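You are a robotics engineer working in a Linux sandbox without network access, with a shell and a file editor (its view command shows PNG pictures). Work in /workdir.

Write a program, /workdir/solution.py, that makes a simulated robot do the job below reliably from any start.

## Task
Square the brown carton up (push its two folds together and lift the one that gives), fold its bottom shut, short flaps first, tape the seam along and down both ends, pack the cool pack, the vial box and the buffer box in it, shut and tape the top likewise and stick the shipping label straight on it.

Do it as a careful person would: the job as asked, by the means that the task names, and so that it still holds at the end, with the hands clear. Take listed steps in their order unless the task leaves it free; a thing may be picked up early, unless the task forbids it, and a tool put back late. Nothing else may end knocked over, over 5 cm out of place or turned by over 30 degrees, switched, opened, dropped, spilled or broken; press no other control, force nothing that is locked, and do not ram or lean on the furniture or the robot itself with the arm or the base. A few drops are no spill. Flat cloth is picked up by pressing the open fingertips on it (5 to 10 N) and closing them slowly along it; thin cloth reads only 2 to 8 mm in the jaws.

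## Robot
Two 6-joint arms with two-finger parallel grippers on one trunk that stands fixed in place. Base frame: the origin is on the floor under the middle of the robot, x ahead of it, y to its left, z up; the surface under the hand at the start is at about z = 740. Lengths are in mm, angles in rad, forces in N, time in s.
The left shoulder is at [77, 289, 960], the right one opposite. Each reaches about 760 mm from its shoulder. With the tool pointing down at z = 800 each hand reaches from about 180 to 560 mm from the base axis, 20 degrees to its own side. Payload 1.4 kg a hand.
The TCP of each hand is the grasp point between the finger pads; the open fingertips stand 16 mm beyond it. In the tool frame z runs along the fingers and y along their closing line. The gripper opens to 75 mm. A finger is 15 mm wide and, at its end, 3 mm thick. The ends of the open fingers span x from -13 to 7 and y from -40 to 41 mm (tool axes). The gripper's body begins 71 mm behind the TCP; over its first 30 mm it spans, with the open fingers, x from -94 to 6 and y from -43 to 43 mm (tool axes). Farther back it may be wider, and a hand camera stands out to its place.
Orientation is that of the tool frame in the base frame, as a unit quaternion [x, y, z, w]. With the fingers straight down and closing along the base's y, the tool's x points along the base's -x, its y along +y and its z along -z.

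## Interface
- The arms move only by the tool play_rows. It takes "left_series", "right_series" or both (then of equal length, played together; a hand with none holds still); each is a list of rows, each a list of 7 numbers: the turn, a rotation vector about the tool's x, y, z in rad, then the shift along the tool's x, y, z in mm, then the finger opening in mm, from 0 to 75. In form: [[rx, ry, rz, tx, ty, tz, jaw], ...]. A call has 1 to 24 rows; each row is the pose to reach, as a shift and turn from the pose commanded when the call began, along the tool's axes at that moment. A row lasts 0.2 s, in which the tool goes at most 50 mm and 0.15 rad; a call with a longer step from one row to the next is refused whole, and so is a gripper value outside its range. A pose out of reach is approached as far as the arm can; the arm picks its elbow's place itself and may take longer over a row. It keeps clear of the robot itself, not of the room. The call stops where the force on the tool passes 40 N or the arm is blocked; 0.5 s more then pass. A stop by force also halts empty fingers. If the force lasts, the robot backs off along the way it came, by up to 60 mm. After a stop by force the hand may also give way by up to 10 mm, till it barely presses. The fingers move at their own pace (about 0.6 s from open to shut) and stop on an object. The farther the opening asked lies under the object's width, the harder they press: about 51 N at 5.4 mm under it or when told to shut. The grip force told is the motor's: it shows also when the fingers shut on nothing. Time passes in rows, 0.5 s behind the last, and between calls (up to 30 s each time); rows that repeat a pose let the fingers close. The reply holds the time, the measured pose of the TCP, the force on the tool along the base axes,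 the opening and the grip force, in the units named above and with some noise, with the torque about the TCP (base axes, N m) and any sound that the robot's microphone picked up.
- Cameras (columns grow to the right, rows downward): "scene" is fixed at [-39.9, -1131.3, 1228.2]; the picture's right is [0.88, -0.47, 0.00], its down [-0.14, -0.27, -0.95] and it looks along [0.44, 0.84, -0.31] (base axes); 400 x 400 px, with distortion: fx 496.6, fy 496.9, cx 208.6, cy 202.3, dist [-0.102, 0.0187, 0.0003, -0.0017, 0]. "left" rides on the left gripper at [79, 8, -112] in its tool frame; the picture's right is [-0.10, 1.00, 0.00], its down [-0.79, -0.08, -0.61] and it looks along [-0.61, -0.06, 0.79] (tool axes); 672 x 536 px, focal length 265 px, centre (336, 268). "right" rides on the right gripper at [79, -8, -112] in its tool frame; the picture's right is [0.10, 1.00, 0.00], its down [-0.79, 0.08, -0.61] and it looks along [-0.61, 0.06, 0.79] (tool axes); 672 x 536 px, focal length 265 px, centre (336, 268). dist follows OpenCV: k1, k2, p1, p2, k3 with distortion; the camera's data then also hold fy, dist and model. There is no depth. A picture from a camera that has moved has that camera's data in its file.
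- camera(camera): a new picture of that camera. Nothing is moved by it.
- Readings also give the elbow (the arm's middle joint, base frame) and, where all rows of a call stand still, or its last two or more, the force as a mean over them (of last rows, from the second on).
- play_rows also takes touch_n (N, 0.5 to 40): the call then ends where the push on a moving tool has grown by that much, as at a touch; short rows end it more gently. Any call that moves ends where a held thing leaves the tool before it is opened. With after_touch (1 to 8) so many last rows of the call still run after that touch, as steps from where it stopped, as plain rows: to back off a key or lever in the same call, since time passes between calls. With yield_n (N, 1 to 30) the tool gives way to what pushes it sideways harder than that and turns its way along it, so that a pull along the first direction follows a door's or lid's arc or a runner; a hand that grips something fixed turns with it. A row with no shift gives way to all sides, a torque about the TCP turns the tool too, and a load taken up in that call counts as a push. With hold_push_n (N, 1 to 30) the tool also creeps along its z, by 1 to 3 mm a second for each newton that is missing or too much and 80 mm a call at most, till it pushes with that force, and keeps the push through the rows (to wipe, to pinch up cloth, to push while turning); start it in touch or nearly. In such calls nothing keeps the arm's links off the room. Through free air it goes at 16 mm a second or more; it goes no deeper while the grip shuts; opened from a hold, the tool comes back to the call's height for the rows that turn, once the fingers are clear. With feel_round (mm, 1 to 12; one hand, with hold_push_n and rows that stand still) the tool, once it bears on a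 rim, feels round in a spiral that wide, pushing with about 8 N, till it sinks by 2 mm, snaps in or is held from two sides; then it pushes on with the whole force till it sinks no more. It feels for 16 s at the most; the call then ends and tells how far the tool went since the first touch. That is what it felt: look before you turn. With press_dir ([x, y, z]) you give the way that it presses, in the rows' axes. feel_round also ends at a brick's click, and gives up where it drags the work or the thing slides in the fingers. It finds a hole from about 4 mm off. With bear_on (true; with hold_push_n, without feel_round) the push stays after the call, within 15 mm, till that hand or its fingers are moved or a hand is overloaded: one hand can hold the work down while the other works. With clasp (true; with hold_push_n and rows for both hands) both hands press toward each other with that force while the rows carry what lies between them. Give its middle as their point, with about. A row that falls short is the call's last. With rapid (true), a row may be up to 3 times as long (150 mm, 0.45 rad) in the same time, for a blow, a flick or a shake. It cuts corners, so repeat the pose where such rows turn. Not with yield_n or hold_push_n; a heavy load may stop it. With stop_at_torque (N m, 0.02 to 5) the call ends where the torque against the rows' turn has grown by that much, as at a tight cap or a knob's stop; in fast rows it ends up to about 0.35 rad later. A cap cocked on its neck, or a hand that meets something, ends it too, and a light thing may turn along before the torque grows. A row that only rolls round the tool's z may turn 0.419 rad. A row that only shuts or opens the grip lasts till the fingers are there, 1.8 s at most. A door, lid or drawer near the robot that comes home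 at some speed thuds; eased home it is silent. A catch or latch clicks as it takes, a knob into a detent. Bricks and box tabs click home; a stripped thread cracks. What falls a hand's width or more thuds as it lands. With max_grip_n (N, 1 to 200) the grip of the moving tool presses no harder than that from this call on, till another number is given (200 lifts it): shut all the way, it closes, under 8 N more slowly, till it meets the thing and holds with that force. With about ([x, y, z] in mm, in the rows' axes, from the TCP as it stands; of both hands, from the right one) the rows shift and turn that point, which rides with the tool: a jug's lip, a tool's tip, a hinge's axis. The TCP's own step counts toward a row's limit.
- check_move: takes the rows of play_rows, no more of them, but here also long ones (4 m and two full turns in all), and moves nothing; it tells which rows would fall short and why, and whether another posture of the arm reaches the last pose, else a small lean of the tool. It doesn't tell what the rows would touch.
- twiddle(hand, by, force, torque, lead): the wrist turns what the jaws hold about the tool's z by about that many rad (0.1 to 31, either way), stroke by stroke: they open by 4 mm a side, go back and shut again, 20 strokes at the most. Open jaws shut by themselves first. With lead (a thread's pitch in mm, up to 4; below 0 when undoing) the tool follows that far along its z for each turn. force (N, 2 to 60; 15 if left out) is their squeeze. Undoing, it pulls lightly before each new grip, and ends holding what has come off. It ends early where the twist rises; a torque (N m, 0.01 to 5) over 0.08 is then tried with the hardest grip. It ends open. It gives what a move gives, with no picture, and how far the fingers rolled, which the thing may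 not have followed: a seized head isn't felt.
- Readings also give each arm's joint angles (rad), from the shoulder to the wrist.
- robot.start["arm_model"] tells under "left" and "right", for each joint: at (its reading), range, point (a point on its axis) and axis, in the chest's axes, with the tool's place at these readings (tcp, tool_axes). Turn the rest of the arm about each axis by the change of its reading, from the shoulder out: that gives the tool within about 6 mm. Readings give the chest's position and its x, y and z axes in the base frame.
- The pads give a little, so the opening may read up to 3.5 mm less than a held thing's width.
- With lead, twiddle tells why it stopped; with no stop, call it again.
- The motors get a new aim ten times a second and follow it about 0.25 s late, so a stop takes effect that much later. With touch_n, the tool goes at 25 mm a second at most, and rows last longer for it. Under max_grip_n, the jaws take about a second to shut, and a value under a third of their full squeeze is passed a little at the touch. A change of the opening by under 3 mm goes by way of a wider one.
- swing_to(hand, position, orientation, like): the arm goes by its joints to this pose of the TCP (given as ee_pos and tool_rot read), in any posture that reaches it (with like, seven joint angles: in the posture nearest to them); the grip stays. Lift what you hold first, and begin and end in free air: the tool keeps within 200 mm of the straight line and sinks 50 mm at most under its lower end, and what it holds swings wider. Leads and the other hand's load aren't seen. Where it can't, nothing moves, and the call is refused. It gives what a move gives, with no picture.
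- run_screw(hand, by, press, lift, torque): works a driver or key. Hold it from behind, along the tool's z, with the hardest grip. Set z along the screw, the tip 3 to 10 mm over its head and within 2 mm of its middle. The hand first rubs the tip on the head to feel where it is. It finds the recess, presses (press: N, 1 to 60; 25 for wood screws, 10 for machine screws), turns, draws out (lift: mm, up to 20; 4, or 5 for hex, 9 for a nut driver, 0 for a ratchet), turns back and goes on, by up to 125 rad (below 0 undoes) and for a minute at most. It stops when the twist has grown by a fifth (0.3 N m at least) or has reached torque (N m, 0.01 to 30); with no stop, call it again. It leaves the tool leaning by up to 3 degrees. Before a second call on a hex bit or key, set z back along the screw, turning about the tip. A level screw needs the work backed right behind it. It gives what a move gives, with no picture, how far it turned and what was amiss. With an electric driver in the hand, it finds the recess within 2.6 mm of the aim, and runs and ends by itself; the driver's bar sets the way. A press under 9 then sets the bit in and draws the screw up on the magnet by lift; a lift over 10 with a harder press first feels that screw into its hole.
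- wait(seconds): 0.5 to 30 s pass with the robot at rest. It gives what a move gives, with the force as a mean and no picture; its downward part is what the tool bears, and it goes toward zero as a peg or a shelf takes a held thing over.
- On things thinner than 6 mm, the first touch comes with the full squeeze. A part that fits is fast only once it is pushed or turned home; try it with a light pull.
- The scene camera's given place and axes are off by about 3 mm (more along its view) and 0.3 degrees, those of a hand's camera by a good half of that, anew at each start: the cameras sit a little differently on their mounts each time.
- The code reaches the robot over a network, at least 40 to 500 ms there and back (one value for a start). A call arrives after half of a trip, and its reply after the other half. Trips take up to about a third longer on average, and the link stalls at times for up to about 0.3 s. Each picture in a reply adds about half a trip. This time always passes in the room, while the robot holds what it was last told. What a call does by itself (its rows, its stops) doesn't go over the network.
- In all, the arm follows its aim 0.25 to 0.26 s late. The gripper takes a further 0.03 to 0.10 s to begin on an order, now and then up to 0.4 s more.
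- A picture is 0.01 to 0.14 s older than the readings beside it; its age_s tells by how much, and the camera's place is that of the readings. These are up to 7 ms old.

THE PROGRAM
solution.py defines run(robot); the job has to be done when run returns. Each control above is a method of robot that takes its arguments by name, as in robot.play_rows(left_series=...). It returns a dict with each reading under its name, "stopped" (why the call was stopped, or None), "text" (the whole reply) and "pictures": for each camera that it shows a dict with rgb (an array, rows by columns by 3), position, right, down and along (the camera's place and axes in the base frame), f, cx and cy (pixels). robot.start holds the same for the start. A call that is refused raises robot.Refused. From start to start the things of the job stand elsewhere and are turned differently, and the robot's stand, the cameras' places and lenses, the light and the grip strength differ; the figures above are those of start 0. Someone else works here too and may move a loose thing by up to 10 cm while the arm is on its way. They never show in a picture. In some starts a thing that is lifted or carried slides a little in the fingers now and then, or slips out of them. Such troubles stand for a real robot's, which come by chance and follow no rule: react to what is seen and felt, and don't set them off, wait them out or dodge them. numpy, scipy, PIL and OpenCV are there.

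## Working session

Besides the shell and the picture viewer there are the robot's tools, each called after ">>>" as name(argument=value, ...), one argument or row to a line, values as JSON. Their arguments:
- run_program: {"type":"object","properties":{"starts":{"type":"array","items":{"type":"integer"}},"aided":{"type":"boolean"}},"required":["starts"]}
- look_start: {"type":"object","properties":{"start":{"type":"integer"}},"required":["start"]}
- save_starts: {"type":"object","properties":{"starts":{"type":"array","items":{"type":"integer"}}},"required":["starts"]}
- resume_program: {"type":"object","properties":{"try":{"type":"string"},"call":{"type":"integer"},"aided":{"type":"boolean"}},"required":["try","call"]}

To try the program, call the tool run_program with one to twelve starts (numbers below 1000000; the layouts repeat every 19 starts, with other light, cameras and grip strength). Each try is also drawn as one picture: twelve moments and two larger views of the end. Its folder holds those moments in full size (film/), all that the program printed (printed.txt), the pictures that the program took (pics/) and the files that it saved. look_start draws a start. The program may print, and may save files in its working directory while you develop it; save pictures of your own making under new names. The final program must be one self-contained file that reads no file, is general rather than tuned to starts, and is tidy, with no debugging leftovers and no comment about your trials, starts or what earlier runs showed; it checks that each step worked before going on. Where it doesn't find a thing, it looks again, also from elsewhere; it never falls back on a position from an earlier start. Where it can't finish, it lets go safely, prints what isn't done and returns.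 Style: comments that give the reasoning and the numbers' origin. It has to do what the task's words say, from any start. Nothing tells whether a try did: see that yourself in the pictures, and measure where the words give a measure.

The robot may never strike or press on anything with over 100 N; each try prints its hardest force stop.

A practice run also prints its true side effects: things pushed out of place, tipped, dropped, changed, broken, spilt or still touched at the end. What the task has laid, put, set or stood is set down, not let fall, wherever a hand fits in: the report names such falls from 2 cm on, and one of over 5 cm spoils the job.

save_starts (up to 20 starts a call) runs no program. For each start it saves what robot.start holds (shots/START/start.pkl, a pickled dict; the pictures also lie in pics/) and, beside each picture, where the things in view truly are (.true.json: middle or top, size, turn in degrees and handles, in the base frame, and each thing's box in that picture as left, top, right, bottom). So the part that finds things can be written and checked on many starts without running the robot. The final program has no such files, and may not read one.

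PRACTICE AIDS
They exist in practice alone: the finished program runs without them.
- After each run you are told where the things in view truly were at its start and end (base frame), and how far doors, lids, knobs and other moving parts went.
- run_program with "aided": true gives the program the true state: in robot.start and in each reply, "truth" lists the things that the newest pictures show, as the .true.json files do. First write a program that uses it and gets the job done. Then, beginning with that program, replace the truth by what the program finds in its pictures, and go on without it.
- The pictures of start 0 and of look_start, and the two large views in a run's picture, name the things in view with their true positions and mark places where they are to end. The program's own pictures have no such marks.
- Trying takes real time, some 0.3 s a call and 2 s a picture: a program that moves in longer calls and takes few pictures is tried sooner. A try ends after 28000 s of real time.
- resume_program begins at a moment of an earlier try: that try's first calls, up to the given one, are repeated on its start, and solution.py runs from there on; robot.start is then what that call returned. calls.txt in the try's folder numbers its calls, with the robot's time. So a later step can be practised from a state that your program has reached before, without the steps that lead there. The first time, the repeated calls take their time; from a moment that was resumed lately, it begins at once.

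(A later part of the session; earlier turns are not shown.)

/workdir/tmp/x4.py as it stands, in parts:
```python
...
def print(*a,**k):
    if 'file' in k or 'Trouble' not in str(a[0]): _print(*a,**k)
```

>>> run_program(
  starts=[119,120,121,124,126,127,129,130,131,133],
)

```text
start 119: the program ran to its end; ended at 1459 s after 803 calls; force stops 0; side effects: none; picture: runs/086_start119/film.png
truly, at the start (base frame, mm): brown carton middle [450.0, -10.0, 742.0], turned -88.0 degrees; cool pack middle [457.0, 330.0, 752.0], turned -12.0 degrees; brown carton inside top [405.0, -12.0, 818.0], turned -88.0 degrees; vial box middle [437.0, 212.0, 760.0], turned -17.0 degrees; buffer box middle [648.0, 206.0, 758.0], turned -141.0 degrees; shipping label middle [650.0, -275.0, 815.0], turned -90.0 degrees; brown carton back bottom flap middle [367.0, -163.0, 751.0], turned to 0.0 degrees (shut 90.0, open 0.0); brown carton front bottom flap middle [361.0, -14.0, 742.0], turned to 0.0 degrees (shut 90.0, open 0.0); brown carton right bottom flap middle [372.0, -198.0, 744.0], turned to -0.0 degrees (shut 90.0, open 0.0); brown carton left bottom flap middle [364.0, 22.0, 748.0], turned to 0.0 degrees (shut 90.0, open 0.0); brown carton back wall middle [455.0, -160.0, 751.0], turned to 178.0 degrees (shut 90.0, open 0.0); brown carton left wall middle [449.0, 25.0, 748.0], turned to 2.0 degrees (shut 90.0, open 0.0); brown carton back top flap middle [544.0, -157.0, 751.0], turned to 0.0 degrees (shut 90.0, open 0.0); brown carton front top flap middle [539.0, -7.0, 742.0], turned to 0.0 degrees (shut 90.0, open 0.0); brown carton left top flap middle [534.0, 28.0, 748.0], turned to 0.0 degrees (shut 90.0, open 0.0); red tape gun middle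 [489.0, -401.0, 769.0], turned 10.0 degrees
truly, at the end (base frame, mm): brown carton middle [441.0, 31.0, 792.0], turned -87.0 degrees; shipping label middle [328.0, 25.0, 845.0], turned 3.0 degrees; red tape gun middle [490.0, -402.0, 769.0], turned 10.0 degrees; brown carton left wall middle [358.0, 137.0, 792.0], turned to 88.9 degrees (shut 90.0, open 0.0); brown carton left top flap middle [361.0, 99.0, 839.0], turned to 89.8 degrees (shut 90.0, open 0.0); brown carton right wall middle [371.0, -86.0, 792.0], turned to 88.9 degrees (shut 90.0, open 0.0); brown carton right top flap middle [368.0, -48.0, 839.0], turned to 89.8 degrees (shut 90.0, open 0.0); brown carton back top flap middle [326.0, 22.0, 843.0], turned to 90.1 degrees (shut 90.0, open 0.0); brown carton front top flap middle [403.0, 29.0, 843.0], turned to 90.2 degrees (shut 90.0, open 0.0); label feeder middle [676.0, -275.0, 777.0], turned -90.0 degrees
truly, parts that move: brown carton back bottom flap turns from 90 (shut) to 0 (open) degrees: 0 at the start, -0.9 to 90.8 on the way, 90 at the end; brown carton front bottom flap turns from 90 (shut) to 0 (open) degrees: 0 at the start, 0 to 90.4 on the way, 90 at the end; brown carton right bottom flap turns from 90 (shut) to 0 (open) degrees: -0 at the start, -0 to 147.3 on the way, 89.7 at the end; brown carton left bottom flap turns from 90 (shut) to 0 (open) degrees: 0 at the start, 0 to 144.4 on the way, 89.7 at the end; brown carton back wall turns from 90 (shut) to 0 (open) degrees: 178 at the start, 45 to 178 on the way, 91.1 at the end; brown carton left wall turns from 90 (shut) to 0 (open) degrees: 2 at the start, 2 to 135 on the way, 88.9 at the end; brown carton back top flap turns from 90 (shut) to 0 (open) degrees: 0 at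 the start, -2.2 to 90.4 on the way, 90.1 at the end; brown carton front top flap turns from 90 (shut) to 0 (open) degrees: 0 at the start, -6.6 to 90.3 on the way, 90.2 at the end
The carton is packed, taped and labelled.

start 120: the program ran to its end; ended at 1558 s after 817 calls; force stops 0; side effects: none; picture: runs/086_start120/film.png
truly, at the start (base frame, mm): brown carton middle [365.0, -142.0, 742.0], turned -105.0 degrees; cool pack middle [276.0, 215.0, 752.0], turned 59.0 degrees; brown carton inside top [321.0, -131.0, 818.0], turned -105.0 degrees; vial box middle [282.0, 71.0, 760.0], turned 60.0 degrees; buffer box middle [427.0, 134.0, 758.0], turned 61.0 degrees; shipping label middle [538.0, -436.0, 815.0], turned -101.0 degrees; brown carton back wall middle [327.0, -288.0, 751.0], turned to 178.0 degrees (shut 90.0, open 0.0); brown carton left bottom flap middle [291.0, -87.0, 748.0], turned to 0.0 degrees (shut 90.0, open 0.0); brown carton back bottom flap middle [241.0, -265.0, 751.0], turned to 0.0 degrees (shut 90.0, open 0.0); brown carton back top flap middle [413.0, -310.0, 751.0], turned to 0.0 degrees (shut 90.0, open 0.0); brown carton front bottom flap middle [279.0, -120.0, 742.0], turned to 0.0 degrees (shut 90.0, open 0.0); brown carton left wall middle [373.0, -108.0, 748.0], turned to 2.0 degrees (shut 90.0, open 0.0); brown carton front top flap middle [451.0, -165.0, 742.0], turned to 0.0 degrees (shut 90.0, open 0.0); brown carton left top flap middle [456.0, -130.0, 748.0], turned to 0.0 degrees (shut 90.0, open 0.0); red tape gun middle [337.0, -520.0, 769.0], turned 0.0 degrees; label feeder middle [563.0, -441.0, 777.0], turned -101.0 degrees
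truly, at the end (base frame, mm): brown carton middle [442.0, 29.0, 792.0], turned -87.0 degrees; shipping label middle [328.0, 24.0, 845.0], turned 3.0 degrees; red tape gun middle [334.0, -519.0, 769.0], turned 0.0 degrees; label feeder middle [563.0, -441.0, 777.0], turned -101.0 degrees; brown carton left wall middle [359.0, 136.0, 792.0], turned to 90.1 degrees (shut 90.0, open 0.0); brown carton left top flap middle [361.0, 98.0, 839.0], turned to 89.8 degrees (shut 90.0, open 0.0); brown carton right wall middle [371.0, -87.0, 792.0], turned to 90.1 degrees (shut 90.0, open 0.0); brown carton right top flap middle [370.0, -49.0, 839.0], turned to 89.8 degrees (shut 90.0, open 0.0); brown carton back top flap middle [327.0, 23.0, 843.0], turned to 89.9 degrees (shut 90.0, open 0.0); brown carton front top flap middle [404.0, 27.0, 843.0], turned to 90.2 degrees (shut 90.0, open 0.0)
truly, parts that move: brown carton back wall turns from 90 (shut) to 0 (open) degrees: 178 at the start, 45 to 178 on the way, 89.9 at the end; brown carton left bottom flap turns from 90 (shut) to 0 (open) degrees: 0 at the start, 0 to 146.8 on the way, 89.7 at the end; brown carton back bottom flap turns from 90 (shut) to 0 (open) degrees: 0 at the start, -1.4 to 90.6 on the way, 90 at the end; brown carton back top flap turns from 90 (shut) to 0 (open) degrees: 0 at the start, -1.8 to 90.4 on the way, 89.9 at the end; brown carton front bottom flap turns from 90 (shut) to 0 (open) degrees: 0 at the start, 0 to 90.5 on the way, 90 at the end; brown carton left wall turns from 90 (shut) to 0 (open) degrees: 2 at the start, 2 to 135 on the way, 90.1 at the end; brown carton front top flap turns from 90 (shut) to 0 (open) degrees: 0 at the start, -2.4 to 90.3 on the way, 90.2 at the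 end; brown carton left top flap turns from 90 (shut) to 0 (open) degrees: 0 at the start, 0 to 101.8 on the way, 89.8 at the end
Trouble: the tape gun cannot be taken
The carton is packed, taped and labelled.

start 121: the program ran to its end; ended at 1568 s after 852 calls; force stops 0; side effects: none; picture: runs/086_start121/film.png
truly, at the start (base frame, mm): brown carton middle [415.0, 75.0, 742.0], turned -90.0 degrees; cool pack middle [554.0, 380.0, 752.0], turned 157.0 degrees; brown carton inside top [370.0, 75.0, 818.0], turned -90.0 degrees; vial box middle [370.0, 260.0, 760.0], turned -2.0 degrees; buffer box middle [502.0, 255.0, 758.0], turned -47.0 degrees; shipping label middle [600.0, -225.0, 815.0], turned -90.0 degrees; brown carton back bottom flap middle [326.0, -75.0, 751.0], turned to 0.0 degrees (shut 90.0, open 0.0); brown carton back wall middle [415.0, -75.0, 751.0], turned to 178.0 degrees (shut 90.0, open 0.0); brown carton front bottom flap middle [326.0, 75.0, 742.0], turned to 0.0 degrees (shut 90.0, open 0.0); brown carton left bottom flap middle [330.0, 110.0, 748.0], turned to 0.0 degrees (shut 90.0, open 0.0); brown carton left wall middle [415.0, 110.0, 748.0], turned to 2.0 degrees (shut 90.0, open 0.0); brown carton back top flap middle [504.0, -75.0, 751.0], turned to 0.0 degrees (shut 90.0, open 0.0); brown carton front top flap middle [504.0, 75.0, 742.0], turned to 0.0 degrees (shut 90.0, open 0.0); brown carton left top flap middle [500.0, 110.0, 748.0], turned to 0.0 degrees (shut 90.0, open 0.0); red tape gun middle [439.0, -351.0, 769.0], turned 10.0 degrees; label feeder middle [626.0, -225.0, 777.0], turned -90.0 degrees
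truly, at the end (base frame, mm): brown carton middle [446.0, 24.0, 792.0], turned -86.0 degrees; shipping label middle [330.0, 21.0, 845.0], turned 4.0 degrees; red tape gun middle [442.0, -352.0, 769.0], turned 10.0 degrees; brown carton left wall middle [363.0, 131.0, 792.0], turned to 89.8 degrees (shut 90.0, open 0.0); brown carton left top flap middle [365.0, 92.0, 839.0], turned to 89.8 degrees (shut 90.0, open 0.0); brown carton right wall middle [376.0, -93.0, 792.0], turned to 89.8 degrees (shut 90.0, open 0.0); rotor bucket middle [575.0, -650.0, 784.0], turned -95.0 degrees; brown carton right top flap middle [374.0, -55.0, 839.0], turned to 89.8 degrees (shut 90.0, open 0.0); label feeder middle [626.0, -225.0, 777.0], turned -90.0 degrees; brown carton back top flap middle [331.0, 16.0, 843.0], turned to 89.8 degrees (shut 90.0, open 0.0); brown carton front top flap middle [408.0, 21.0, 843.0], turned to 90.2 degrees (shut 90.0, open 0.0)
truly, parts that move: brown carton back bottom flap turns from 90 (shut) to 0 (open) degrees: 0 at the start, -1.4 to 90.7 on the way, 90 at the end; brown carton back wall turns from 90 (shut) to 0 (open) degrees: 178 at the start, 45 to 178 on the way, 90.2 at the end; brown carton front bottom flap turns from 90 (shut) to 0 (open) degrees: 0 at the start, 0 to 90.6 on the way, 90 at the end; brown carton left bottom flap turns from 90 (shut) to 0 (open) degrees: 0 at the start, 0 to 146.7 on the way, 89.7 at the end; brown carton left wall turns from 90 (shut) to 0 (open) degrees: 2 at the start, 2 to 135 on the way, 89.8 at the end; brown carton back top flap turns from 90 (shut) to 0 (open) degrees: 0 at the start, -2.1 to 90.3 on the way, 89.8 at the end; brown carton front top flap turns from 90 (shut) to 0 (open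) degrees: 0 at the start, -2.2 to 90.3 on the way, 90.2 at the end; brown carton left top flap turns from 90 (shut) to 0 (open) degrees: 0 at the start, 0 to 101.7 on the way, 89.8 at the end
Trouble: a hand does not get to its place
Trouble: a hand does not get to its place
Trouble: a hand does not get to its place
The carton is packed, taped and labelled.

start 124: the program ran to its end; ended at 1369 s after 744 calls; force stops 0; side effects: none; picture: runs/086_start124/film.png
truly, at the start (base frame, mm): brown carton middle [467.0, -68.0, 742.0], turned -68.0 degrees; cool pack middle [454.0, 350.0, 752.0], turned 169.0 degrees; brown carton inside top [426.0, -85.0, 818.0], turned -68.0 degrees; vial box middle [449.0, 132.0, 760.0], turned 132.0 degrees; buffer box middle [587.0, 269.0, 758.0], turned 32.0 degrees; shipping label middle [700.0, -329.0, 815.0], turned -106.0 degrees; brown carton left bottom flap middle [375.0, -68.0, 748.0], turned to 0.0 degrees (shut 90.0, open 0.0); brown carton front bottom flap middle [385.0, -102.0, 742.0], turned to 0.0 degrees (shut 90.0, open 0.0); brown carton back bottom flap middle [442.0, -240.0, 751.0], turned to 0.0 degrees (shut 90.0, open 0.0); brown carton left wall middle [453.0, -36.0, 748.0], turned to 2.0 degrees (shut 90.0, open 0.0); brown carton right bottom flap middle [459.0, -271.0, 744.0], turned to -0.0 degrees (shut 90.0, open 0.0); brown carton back wall middle [524.0, -207.0, 751.0], turned to 178.0 degrees (shut 90.0, open 0.0); brown carton left top flap middle [532.0, -3.0, 748.0], turned to 0.0 degrees (shut 90.0, open 0.0); brown carton front top flap middle [549.0, -34.0, 742.0], turned to 0.0 degrees (shut 90.0, open 0.0); brown carton back top flap middle [606.0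, -173.0, 751.0], turned to 0.0 degrees (shut 90.0, open 0.0)
truly, at the end (base frame, mm): brown carton middle [441.0, 22.0, 792.0], turned -88.0 degrees; shipping label middle [326.0, 22.0, 845.0], turned 2.0 degrees; red tape gun middle [525.0, -496.0, 769.0], turned -1.0 degrees; brown carton left wall middle [360.0, 130.0, 792.0], turned to 88.8 degrees (shut 90.0, open 0.0); brown carton left top flap middle [362.0, 92.0, 839.0], turned to 89.8 degrees (shut 90.0, open 0.0); brown carton right wall middle [368.0, -94.0, 792.0], turned to 88.8 degrees (shut 90.0, open 0.0); brown carton right top flap middle [366.0, -56.0, 839.0], turned to 89.8 degrees (shut 90.0, open 0.0); brown carton back top flap middle [325.0, 15.0, 843.0], turned to 90.0 degrees (shut 90.0, open 0.0); brown carton front top flap middle [403.0, 21.0, 843.0], turned to 90.2 degrees (shut 90.0, open 0.0)
truly, parts that move: brown carton left bottom flap turns from 90 (shut) to 0 (open) degrees: 0 at the start, 0 to 143.6 on the way, 89.7 at the end; brown carton front bottom flap turns from 90 (shut) to 0 (open) degrees: 0 at the start, 0 to 90.4 on the way, 90 at the end; brown carton back bottom flap turns from 90 (shut) to 0 (open) degrees: 0 at the start, -0.9 to 90.5 on the way, 90 at the end; brown carton left wall turns from 90 (shut) to 0 (open) degrees: 2 at the start, 2 to 135 on the way, 88.8 at the end; brown carton right bottom flap turns from 90 (shut) to 0 (open) degrees: -0 at the start, -0 to 145.1 on the way, 89.7 at the end; brown carton back wall turns from 90 (shut) to 0 (open) degrees: 178 at the start, 45 to 178 on the way, 91.2 at the end; brown carton left top flap turns from 90 (shut) to 0 (open) degrees: 0 at the start, 0 to 101.8 on the way, 89.8 at the end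; brown carton front top flap turns from 90 (shut) to 0 (open) degrees: 0 at the start, -4.7 to 90.3 on the way, 90.2 at the end
The carton is packed, taped and labelled.

start 126: the program ran to its end; ended at 1496 s after 772 calls; force stops 0; side effects: none; picture: runs/086_start126/film.png
truly, at the start (base frame, mm): brown carton middle [355.0, -95.0, 742.0], turned -86.0 degrees; cool pack middle [411.0, 135.0, 752.0], turned -164.0 degrees; brown carton inside top [310.0, -98.0, 818.0], turned -86.0 degrees; vial box middle [534.0, 123.0, 760.0], turned 83.0 degrees; buffer box middle [374.0, 248.0, 758.0], turned -18.0 degrees; shipping label middle [635.0, -395.0, 815.0], turned -101.0 degrees; brown carton back wall middle [365.0, -245.0, 751.0], turned to 178.0 degrees (shut 90.0, open 0.0); brown carton back bottom flap middle [276.0, -251.0, 751.0], turned to 0.0 degrees (shut 90.0, open 0.0); brown carton left wall middle [353.0, -60.0, 748.0], turned to 2.0 degrees (shut 90.0, open 0.0); brown carton back top flap middle [453.0, -239.0, 751.0], turned to 0.0 degrees (shut 90.0, open 0.0); brown carton right wall middle [367.0, -280.0, 744.0], turned to 2.0 degrees (shut 90.0, open 0.0); brown carton front bottom flap middle [266.0, -101.0, 742.0], turned to 0.0 degrees (shut 90.0, open 0.0); brown carton front top flap middle [444.0, -90.0, 742.0], turned to 0.0 degrees (shut 90.0, open 0.0); brown carton left bottom flap middle [268.0, -66.0, 748.0], turned to 0.0 degrees (shut 90.0, open 0.0); brown carton right bottom flap middle [282.0, -286.0, 744.0], turned to -0.0 degrees (shut 90.0, open 0.0); brown carton left top flap middle [437.0, -55.0, 748.0], turned to 0.0 degrees (shut 90.0, open 0.0)
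truly, at the end (base frame, mm): brown carton middle [440.0, 28.0, 792.0], turned -87.0 degrees; shipping label middle [326.0, 24.0, 845.0], turned 3.0 degrees; red tape gun middle [457.0, -546.0, 769.0], turned 7.0 degrees; brown carton left wall middle [357.0, 135.0, 792.0], turned to 89.6 degrees (shut 90.0, open 0.0); brown carton left top flap middle [359.0, 97.0, 839.0], turned to 89.8 degrees (shut 90.0, open 0.0); brown carton right wall middle [370.0, -88.0, 792.0], turned to 89.6 degrees (shut 90.0, open 0.0); label feeder middle [661.0, -400.0, 777.0], turned -101.0 degrees; brown carton right top flap middle [368.0, -50.0, 839.0], turned to 89.8 degrees (shut 90.0, open 0.0); brown carton back top flap middle [325.0, 21.0, 843.0], turned to 89.8 degrees (shut 90.0, open 0.0); brown carton front top flap middle [402.0, 26.0, 843.0], turned to 90.1 degrees (shut 90.0, open 0.0)
truly, parts that move: brown carton back wall turns from 90 (shut) to 0 (open) degrees: 178 at the start, 45 to 178 on the way, 90.4 at the end; brown carton back bottom flap turns from 90 (shut) to 0 (open) degrees: 0 at the start, -1.2 to 90.7 on the way, 90 at the end; brown carton left wall turns from 90 (shut) to 0 (open) degrees: 2 at the start, 2 to 135 on the way, 89.6 at the end; brown carton back top flap turns from 90 (shut) to 0 (open) degrees: 0 at the start, -1.6 to 90.4 on the way, 89.8 at the end; brown carton right wall turns from 90 (shut) to 0 (open) degrees: 2 at the start, 2 to 135 on the way, 89.6 at the end; brown carton front bottom flap turns from 90 (shut) to 0 (open) degrees: 0 at the start, 0 to 90.6 on the way, 90 at the end; brown carton front top flap turns from 90 (shut) to 0 (open) degrees: 0 at the start, -3.5 to 90.3 on the way, 90.1 at the end; brown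 carton left bottom flap turns from 90 (shut) to 0 (open) degrees: 0 at the start, 0 to 143.6 on the way, 89.7 at the end
The carton is packed, taped and labelled.

start 127: the program ran to its end; ended at 1696 s after 744 calls; force stops 0; side effects: none; picture: runs/086_start127/film.png
truly, at the start (base frame, mm): brown carton middle [487.0, -41.0, 742.0], turned -93.0 degrees; cool pack middle [504.0, 305.0, 752.0], turned -142.0 degrees; brown carton inside top [442.0, -39.0, 818.0], turned -93.0 degrees; vial box middle [403.0, 155.0, 760.0], turned -135.0 degrees; buffer box middle [676.0, -153.0, 758.0], turned 75.0 degrees; shipping label middle [697.0, -350.0, 815.0], turned -123.0 degrees; brown carton back bottom flap middle [391.0, -187.0, 751.0], turned to 0.0 degrees (shut 90.0, open 0.0); brown carton left bottom flap middle [404.0, -2.0, 748.0], turned to 0.0 degrees (shut 90.0, open 0.0); brown carton right bottom flap middle [394.0, -222.0, 744.0], turned to -0.0 degrees (shut 90.0, open 0.0); brown carton front bottom flap middle [398.0, -37.0, 742.0], turned to 0.0 degrees (shut 90.0, open 0.0); brown carton back wall middle [480.0, -191.0, 751.0], turned to 178.0 degrees (shut 90.0, open 0.0); brown carton left wall middle [488.0, -6.0, 748.0], turned to 2.0 degrees (shut 90.0, open 0.0); brown carton right wall middle [479.0, -226.0, 744.0], turned to 2.0 degrees (shut 90.0, open 0.0); brown carton back top flap middle [569.0, -195.0, 751.0], turned to 0.0 degrees (shut 90.0, open 0.0); brown carton left top flap middle [573.0, -10.0, 748.0], turned to 0.0 degrees (shut 90.0, open 0.0); brown carton right top flap middle [563.0, -230.0, 744.0], turned to -0.0 degrees (shut 90.0, open 0.0)
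truly, at the end (base frame, mm): brown carton middle [443.0, 24.0, 792.0], turned -87.0 degrees; shipping label middle [328.0, 22.0, 845.0], turned 3.0 degrees; red tape gun middle [486.0, -411.0, 769.0], turned 8.0 degrees; brown carton left wall middle [361.0, 131.0, 792.0], turned to 89.1 degrees (shut 90.0, open 0.0); brown carton left top flap middle [363.0, 93.0, 839.0], turned to 89.8 degrees (shut 90.0, open 0.0); brown carton right wall middle [371.0, -92.0, 792.0], turned to 89.1 degrees (shut 90.0, open 0.0); brown carton right top flap middle [369.0, -54.0, 839.0], turned to 89.8 degrees (shut 90.0, open 0.0); brown carton back top flap middle [327.0, 17.0, 843.0], turned to 90.0 degrees (shut 90.0, open 0.0); brown carton front top flap middle [405.0, 22.0, 843.0], turned to 90.2 degrees (shut 90.0, open 0.0)
truly, parts that move: brown carton back bottom flap turns from 90 (shut) to 0 (open) degrees: 0 at the start, -1 to 90.7 on the way, 90 at the end; brown carton left bottom flap turns from 90 (shut) to 0 (open) degrees: 0 at the start, 0 to 146.5 on the way, 89.7 at the end; brown carton right bottom flap turns from 90 (shut) to 0 (open) degrees: -0 at the start, -0 to 143.5 on the way, 89.7 at the end; brown carton front bottom flap turns from 90 (shut) to 0 (open) degrees: 0 at the start, 0 to 90.5 on the way, 90 at the end; brown carton back wall turns from 90 (shut) to 0 (open) degrees: 178 at the start, 45 to 178 on the way, 90.9 at the end; brown carton left wall turns from 90 (shut) to 0 (open) degrees: 2 at the start, 2 to 135 on the way, 89.1 at the end; brown carton right wall turns from 90 (shut) to 0 (open) degrees: 2 at the start, 2 to 135 on the way, 89.1 at the end; brown carton back top flap turns from 90 (shut) to 0 (open) degrees: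 0 at the start, -2.6 to 90.4 on the way, 90 at the end
The carton is packed, taped and labelled.

start 129: the program ran to its end; ended at 1806 s after 785 calls; force stops 0; side effects: none; picture: runs/086_start129/film.png
truly, at the start (base frame, mm): brown carton middle [372.0, -136.0, 742.0], turned -69.0 degrees; cool pack middle [387.0, 201.0, 752.0], turned -125.0 degrees; brown carton inside top [330.0, -152.0, 818.0], turned -69.0 degrees; vial box middle [321.0, 57.0, 760.0], turned -23.0 degrees; buffer box middle [508.0, 124.0, 758.0], turned 127.0 degrees; shipping label middle [568.0, -421.0, 815.0], turned -88.0 degrees; brown carton back bottom flap middle [342.0, -308.0, 751.0], turned to 0.0 degrees (shut 90.0, open 0.0); brown carton front bottom flap middle [289.0, -167.0, 742.0], turned to 0.0 degrees (shut 90.0, open 0.0); brown carton right bottom flap middle [359.0, -339.0, 744.0], turned to -0.0 degrees (shut 90.0, open 0.0); brown carton back wall middle [425.0, -276.0, 751.0], turned to 178.0 degrees (shut 90.0, open 0.0); brown carton left bottom flap middle [280.0, -133.0, 748.0], turned to 0.0 degrees (shut 90.0, open 0.0); brown carton left wall middle [359.0, -103.0, 748.0], turned to 2.0 degrees (shut 90.0, open 0.0); brown carton back top flap middle [508.0, -244.0, 751.0], turned to 0.0 degrees (shut 90.0, open 0.0); brown carton front top flap middle [455.0, -104.0, 742.0], turned to 0.0 degrees (shut 90.0, open 0.0); brown carton left top flap middle [439.0, -73.0, 748.0], turned to 0.0 degrees (shut 90.0, open 0.0); label feeder middle [594.0, -420.0, 777.0], turned -88.0 degrees
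truly, at the end (base frame, mm): brown carton middle [443.0, 29.0, 792.0], turned -87.0 degrees; shipping label middle [330.0, 29.0, 845.0], turned 3.0 degrees; red tape gun middle [408.0, -589.0, 769.0], turned 12.0 degrees; label feeder middle [594.0, -420.0, 777.0], turned -88.0 degrees; brown carton left wall middle [360.0, 136.0, 792.0], turned to 89.5 degrees (shut 90.0, open 0.0); brown carton left top flap middle [363.0, 98.0, 839.0], turned to 89.8 degrees (shut 90.0, open 0.0); brown carton right wall middle [373.0, -88.0, 792.0], turned to 89.5 degrees (shut 90.0, open 0.0); brown carton right top flap middle [371.0, -50.0, 839.0], turned to 89.8 degrees (shut 90.0, open 0.0); brown carton back top flap middle [328.0, 21.0, 843.0], turned to 89.9 degrees (shut 90.0, open 0.0); brown carton front top flap middle [405.0, 27.0, 843.0], turned to 90.2 degrees (shut 90.0, open 0.0)
truly, parts that move: brown carton back bottom flap turns from 90 (shut) to 0 (open) degrees: 0 at the start, -0.7 to 90.8 on the way, 90 at the end; brown carton front bottom flap turns from 90 (shut) to 0 (open) degrees: 0 at the start, 0 to 90.7 on the way, 90 at the end; brown carton right bottom flap turns from 90 (shut) to 0 (open) degrees: -0 at the start, -0 to 147.4 on the way, 89.7 at the end; brown carton back wall turns from 90 (shut) to 0 (open) degrees: 178 at the start, 45 to 178 on the way, 90.5 at the end; brown carton left bottom flap turns from 90 (shut) to 0 (open) degrees: 0 at the start, 0 to 143.5 on the way, 89.7 at the end; brown carton left wall turns from 90 (shut) to 0 (open) degrees: 2 at the start, 2 to 135 on the way, 89.5 at the end; brown carton back top flap turns from 90 (shut) to 0 (open) degrees: 0 at the start, -1.8 to 90.4 on the way, 89.9 at the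 end; brown carton front top flap turns from 90 (shut) to 0 (open) degrees: 0 at the start, -1.6 to 90.3 on the way, 90.2 at the end
Trouble: the move was stopped: stopped in row 3 (left hand): the held thing left the tool; the commanded pose is now the measured one
The carton is packed, taped and labelled.

start 130: the program ran to its end; ended at 1509 s after 752 calls; force stops 0; side effects: none; picture: runs/086_start130/film.png
truly, at the start (base frame, mm): brown carton middle [427.0, -33.0, 742.0], turned -91.0 degrees; cool pack middle [492.0, 188.0, 752.0], turned -75.0 degrees; brown carton inside top [383.0, -31.0, 818.0], turned -91.0 degrees; vial box middle [369.0, 183.0, 760.0], turned 97.0 degrees; buffer box middle [597.0, 214.0, 758.0], turned -46.0 degrees; shipping label middle [680.0, -328.0, 815.0], turned -94.0 degrees; brown carton back bottom flap middle [335.0, -180.0, 751.0], turned to 0.0 degrees (shut 90.0, open 0.0); brown carton back wall middle [424.0, -182.0, 751.0], turned to 178.0 degrees (shut 90.0, open 0.0); brown carton front bottom flap middle [339.0, -30.0, 742.0], turned to 0.0 degrees (shut 90.0, open 0.0); brown carton back top flap middle [513.0, -184.0, 751.0], turned to 0.0 degrees (shut 90.0, open 0.0); brown carton left bottom flap middle [343.0, 5.0, 748.0], turned to 0.0 degrees (shut 90.0, open 0.0); brown carton left wall middle [428.0, 3.0, 748.0], turned to 2.0 degrees (shut 90.0, open 0.0); brown carton front top flap middle [516.0, -35.0, 742.0], turned to 0.0 degrees (shut 90.0, open 0.0); brown carton left top flap middle [513.0, 1.0, 748.0], turned to 0.0 degrees (shut 90.0, open 0.0); red tape gun middle [480.0, -413.0, 769.0], turned 14.0 degrees; label feeder middle [706.0, -330.0, 777.0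], turned -94.0 degrees
truly, at the end (base frame, mm): brown carton middle [440.0, 23.0, 792.0], turned -87.0 degrees; shipping label middle [324.0, 17.0, 845.0], turned 3.0 degrees; red tape gun middle [481.0, -414.0, 769.0], turned 13.0 degrees; brown carton left wall middle [356.0, 130.0, 792.0], turned to 89.6 degrees (shut 90.0, open 0.0); brown carton left top flap middle [359.0, 92.0, 839.0], turned to 89.8 degrees (shut 90.0, open 0.0); brown carton right wall middle [369.0, -93.0, 792.0], turned to 89.6 degrees (shut 90.0, open 0.0); brown carton right top flap middle [367.0, -55.0, 839.0], turned to 89.8 degrees (shut 90.0, open 0.0); brown carton back top flap middle [324.0, 16.0, 843.0], turned to 89.9 degrees (shut 90.0, open 0.0); brown carton front top flap middle [401.0, 21.0, 843.0], turned to 90.2 degrees (shut 90.0, open 0.0)
truly, parts that move: brown carton back bottom flap turns from 90 (shut) to 0 (open) degrees: 0 at the start, -0.5 to 90.8 on the way, 90 at the end; brown carton back wall turns from 90 (shut) to 0 (open) degrees: 178 at the start, 45 to 178 on the way, 90.4 at the end; brown carton front bottom flap turns from 90 (shut) to 0 (open) degrees: 0 at the start, 0 to 90.7 on the way, 90 at the end; brown carton back top flap turns from 90 (shut) to 0 (open) degrees: 0 at the start, -2.1 to 90.4 on the way, 89.9 at the end; brown carton left bottom flap turns from 90 (shut) to 0 (open) degrees: 0 at the start, 0 to 144.5 on the way, 89.7 at the end; brown carton left wall turns from 90 (shut) to 0 (open) degrees: 2 at the start, 2 to 135 on the way, 89.6 at the end; brown carton front top flap turns from 90 (shut) to 0 (open) degrees: 0 at the start, -3.4 to 90.3 on the way, 90.2 at the end; brown carton left top flap turns from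 90 (shut) to 0 (open) degrees: 0 at the start, 0 to 101.6 on the way, 89.8 at the end
The carton is packed, taped and labelled.

start 131: the program ran to its end; ended at 1455 s after 779 calls; force stops 0; side effects: none; picture: runs/086_start131/film.png
truly, at the start (base frame, mm): brown carton middle [393.0, -149.0, 742.0], turned -77.0 degrees; cool pack middle [232.0, 78.0, 752.0], turned 159.0 degrees; brown carton inside top [350.0, -159.0, 818.0], turned -77.0 degrees; vial box middle [474.0, 169.0, 760.0], turned 21.0 degrees; buffer box middle [362.0, 43.0, 758.0], turned -100.0 degrees; shipping label middle [538.0, -459.0, 815.0], turned -87.0 degrees; brown carton back bottom flap middle [340.0, -315.0, 751.0], turned to 0.0 degrees (shut 90.0, open 0.0); brown carton right bottom flap middle [352.0, -348.0, 744.0], turned to -0.0 degrees (shut 90.0, open 0.0); brown carton back wall middle [427.0, -295.0, 751.0], turned to 178.0 degrees (shut 90.0, open 0.0); brown carton left bottom flap middle [302.0, -134.0, 748.0], turned to 0.0 degrees (shut 90.0, open 0.0); brown carton front bottom flap middle [307.0, -169.0, 742.0], turned to 0.0 degrees (shut 90.0, open 0.0); brown carton left wall middle [385.0, -115.0, 748.0], turned to 2.0 degrees (shut 90.0, open 0.0); brown carton right wall middle [435.0, -329.0, 744.0], turned to 2.0 degrees (shut 90.0, open 0.0); brown carton left top flap middle [468.0, -95.0, 748.0], turned to 0.0 degrees (shut 90.0, open 0.0); brown carton back top flap middle [514.0, -275.0, 751.0], turned to 0.0 degrees (shut 90.0, open 0.0); brown carton front top flap middle [480.0, -129.0, 742.0], turned to 0.0 degrees (shut 90.0, open 0.0)
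truly, at the end (base frame, mm): brown carton middle [444.0, 27.0, 792.0], turned -88.0 degrees; shipping label middle [329.0, 21.0, 845.0], turned 3.0 degrees; red tape gun middle [335.0, -589.0, 769.0], turned 8.0 degrees; label feeder middle [564.0, -458.0, 777.0], turned -87.0 degrees; brown carton left wall middle [363.0, 135.0, 792.0], turned to 89.3 degrees (shut 90.0, open 0.0); brown carton left top flap middle [365.0, 97.0, 839.0], turned to 89.8 degrees (shut 90.0, open 0.0); brown carton right wall middle [372.0, -89.0, 792.0], turned to 89.3 degrees (shut 90.0, open 0.0); brown carton right top flap middle [370.0, -50.0, 839.0], turned to 89.9 degrees (shut 90.0, open 0.0); brown carton back top flap middle [329.0, 21.0, 843.0], turned to 90.0 degrees (shut 90.0, open 0.0); brown carton front top flap middle [406.0, 26.0, 843.0], turned to 90.2 degrees (shut 90.0, open 0.0)
truly, parts that move: brown carton back bottom flap turns from 90 (shut) to 0 (open) degrees: 0 at the start, -0.7 to 90.7 on the way, 90 at the end; brown carton right bottom flap turns from 90 (shut) to 0 (open) degrees: -0 at the start, -0 to 145.4 on the way, 89.7 at the end; brown carton back wall turns from 90 (shut) to 0 (open) degrees: 178 at the start, 45 to 178 on the way, 90.7 at the end; brown carton left bottom flap turns from 90 (shut) to 0 (open) degrees: 0 at the start, 0 to 145 on the way, 89.7 at the end; brown carton front bottom flap turns from 90 (shut) to 0 (open) degrees: 0 at the start, 0 to 90.6 on the way, 90 at the end; brown carton left wall turns from 90 (shut) to 0 (open) degrees: 2 at the start, 2 to 135 on the way, 89.3 at the end; brown carton right wall turns from 90 (shut) to 0 (open) degrees: 2 at the start, 2 to 135 on the way, 89.3 at the end; brown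 carton left top flap turns from 90 (shut) to 0 (open) degrees: 0 at the start, 0 to 101.8 on the way, 89.8 at the end
The carton is packed, taped and labelled.

start 133: the program ran to its end; ended at 1583 s after 756 calls; force stops 0; side effects: none; picture: runs/086_start133/film.png
truly, at the start (base frame, mm): brown carton middle [466.0, -112.0, 742.0], turned -85.0 degrees; cool pack middle [443.0, 202.0, 752.0], turned 0.0 degrees; brown carton inside top [422.0, -116.0, 818.0], turned -85.0 degrees; vial box middle [301.0, 139.0, 760.0], turned 96.0 degrees; buffer box middle [496.0, 102.0, 758.0], turned -125.0 degrees; shipping label middle [686.0, -386.0, 815.0], turned -78.0 degrees; brown carton back bottom flap middle [389.0, -269.0, 751.0], turned to 0.0 degrees (shut 90.0, open 0.0); brown carton front bottom flap middle [377.0, -119.0, 742.0], turned to 0.0 degrees (shut 90.0, open 0.0); brown carton left bottom flap middle [379.0, -84.0, 748.0], turned to 0.0 degrees (shut 90.0, open 0.0); brown carton right bottom flap middle [396.0, -303.0, 744.0], turned to -0.0 degrees (shut 90.0, open 0.0); brown carton back wall middle [478.0, -262.0, 751.0], turned to 178.0 degrees (shut 90.0, open 0.0); brown carton left wall middle [463.0, -77.0, 748.0], turned to 2.0 degrees (shut 90.0, open 0.0); brown carton right wall middle [481.0, -297.0, 744.0], turned to 2.0 degrees (shut 90.0, open 0.0); brown carton back top flap middle [566.0, -254.0, 751.0], turned to 0.0 degrees (shut 90.0, open 0.0); brown carton front top flap middle [555.0, -105.0, 742.0], turned to 0.0 degrees (shut 90.0, open 0.0); brown carton left top flap middle [548.0, -70.0, 748.0], turned to 0.0 degrees (shut 90.0, open 0.0)
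truly, at the end (base frame, mm): brown carton middle [442.0, 22.0, 792.0], turned -88.0 degrees; shipping label middle [331.0, 20.0, 845.0], turned 1.0 degrees; red tape gun middle [443.0, -503.0, 769.0], turned 11.0 degrees; brown carton left wall middle [361.0, 130.0, 792.0], turned to 88.9 degrees (shut 90.0, open 0.0); brown carton left top flap middle [363.0, 92.0, 839.0], turned to 89.8 degrees (shut 90.0, open 0.0); brown carton right wall middle [368.0, -93.0, 792.0], turned to 88.9 degrees (shut 90.0, open 0.0); brown carton right top flap middle [366.0, -55.0, 839.0], turned to 89.8 degrees (shut 90.0, open 0.0); brown carton back top flap middle [326.0, 16.0, 843.0], turned to 89.9 degrees (shut 90.0, open 0.0); brown carton front top flap middle [403.0, 21.0, 843.0], turned to 90.1 degrees (shut 90.0, open 0.0)
truly, parts that move: brown carton back bottom flap turns from 90 (shut) to 0 (open) degrees: 0 at the start, -1.1 to 90.5 on the way, 90 at the end; brown carton front bottom flap turns from 90 (shut) to 0 (open) degrees: 0 at the start, 0 to 90.4 on the way, 90 at the end; brown carton left bottom flap turns from 90 (shut) to 0 (open) degrees: 0 at the start, 0 to 145.8 on the way, 89.7 at the end; brown carton right bottom flap turns from 90 (shut) to 0 (open) degrees: -0 at the start, -0 to 146 on the way, 89.7 at the end; brown carton back wall turns from 90 (shut) to 0 (open) degrees: 178 at the start, 45 to 178 on the way, 91.1 at the end; brown carton left wall turns from 90 (shut) to 0 (open) degrees: 2 at the start, 2 to 135 on the way, 88.9 at the end; brown carton right wall turns from 90 (shut) to 0 (open) degrees: 2 at the start, 2 to 135 on the way, 88.9 at the end; brown carton back top flap turns from 90 (shut) to 0 (open) degrees: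 0 at the start, -2.4 to 90.4 on the way, 89.9 at the end
The carton is packed, taped and labelled.
```

```bash
cd /workdir && cat dev/final.py | head -30; for k in top bottom in; do python3 dev/final.py 086 $k; cp tmp/m.png tmp/m_$k.png; done; python3 -c "
from PIL import Image
for k in('top','bottom','in'): print(Image.open(f'/workdir/tmp/m_{k}.png').size)"; head -3 runs/086_start121/calls.txt | cut -c1-300
```

```text
import sys,glob,os,json,cv2,numpy as np
run=sys.argv[1]; mode=sys.argv[2] if len(sys.argv)>2 else 'top'
tiles=[]
def crop(f,box=(206,10,466,270)):
    im=cv2.imread(f)[box[1]:box[3],box[0]:box[2]].astype(float)
    return cv2.resize(np.clip(im*125/im.mean(),0,255).astype(np.uint8),(300,300),interpolation=cv2.INTER_AREA)
for d in sorted(glob.glob(f'/workdir/runs/{run}_start*')):
    fs={int(os.path.basename(f).split('_')[0]):f for f in glob.glob(d+'/pics/*.png') if 'scene' not in f}
    J={n:json.load(open(f[:-3]+'json')) for n,f in fs.items() if os.path.exists(f[:-3]+'json')}
    pairs=[n for n in sorted(J) if 'left' in fs[n] and n+1 in J and 'right' in fs[n+1] and J[n]['position'][1]-J[n+1]['position'][1]>470 and J[n]['along'][1]<-0.5 and J[n+1]['along'][1]>0.5]
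    ins=[n for n in sorted(J) if J[n]['along'][2]<-0.88 and abs(J[n]['position'][1]-20)<70 and 1097<J[n]['position'][2]<1120 and n>pairs[4] and n<pairs[-4]]
    if mode=='top': n=pairs[-1]; t=np.hstack([crop(fs[n]),crop(fs[n+1])])
    if mode=='bottom':
        def red(n):
            im=cv2.imread(fs[n])[100:300,236:436].astype(float)+4; r=np.log(im[...,2]/im[...,0]); return (r>np.median(r[r>np.percentile(r,40)])+0.3).mean()
        c=[n for n in pairs if n<ins[0]][-7:]; n=max(c,key=lambda n:min(red(n),red(n+1))); t=np.hstack([crop(fs[n],(196,0,476,280)),crop(fs[n+1],(196,0,476,280))])
    if mode=='in': n=ins[-1]; t=crop(fs[n])
    cv2.putText(t,d.split('start')[-1]+f' #{n}',(4,16),0,0.55,(0,0,255),2); tiles.append(t)
k=5 if mode=='in' else 3
while len(tiles)%k: tiles.append(tiles[0]*0)
cv2.imwrite('/workdir/tmp/m.png',np.vstack([np.hstack(tiles[i:i+k]) for i in range(0,len(tiles),k)]))
(1800, 1200)
(1800, 1200)
(1500, 600)
1 0.8 s swing_to
2 2.7 s play_rows
3 4.5 s swing_to
```

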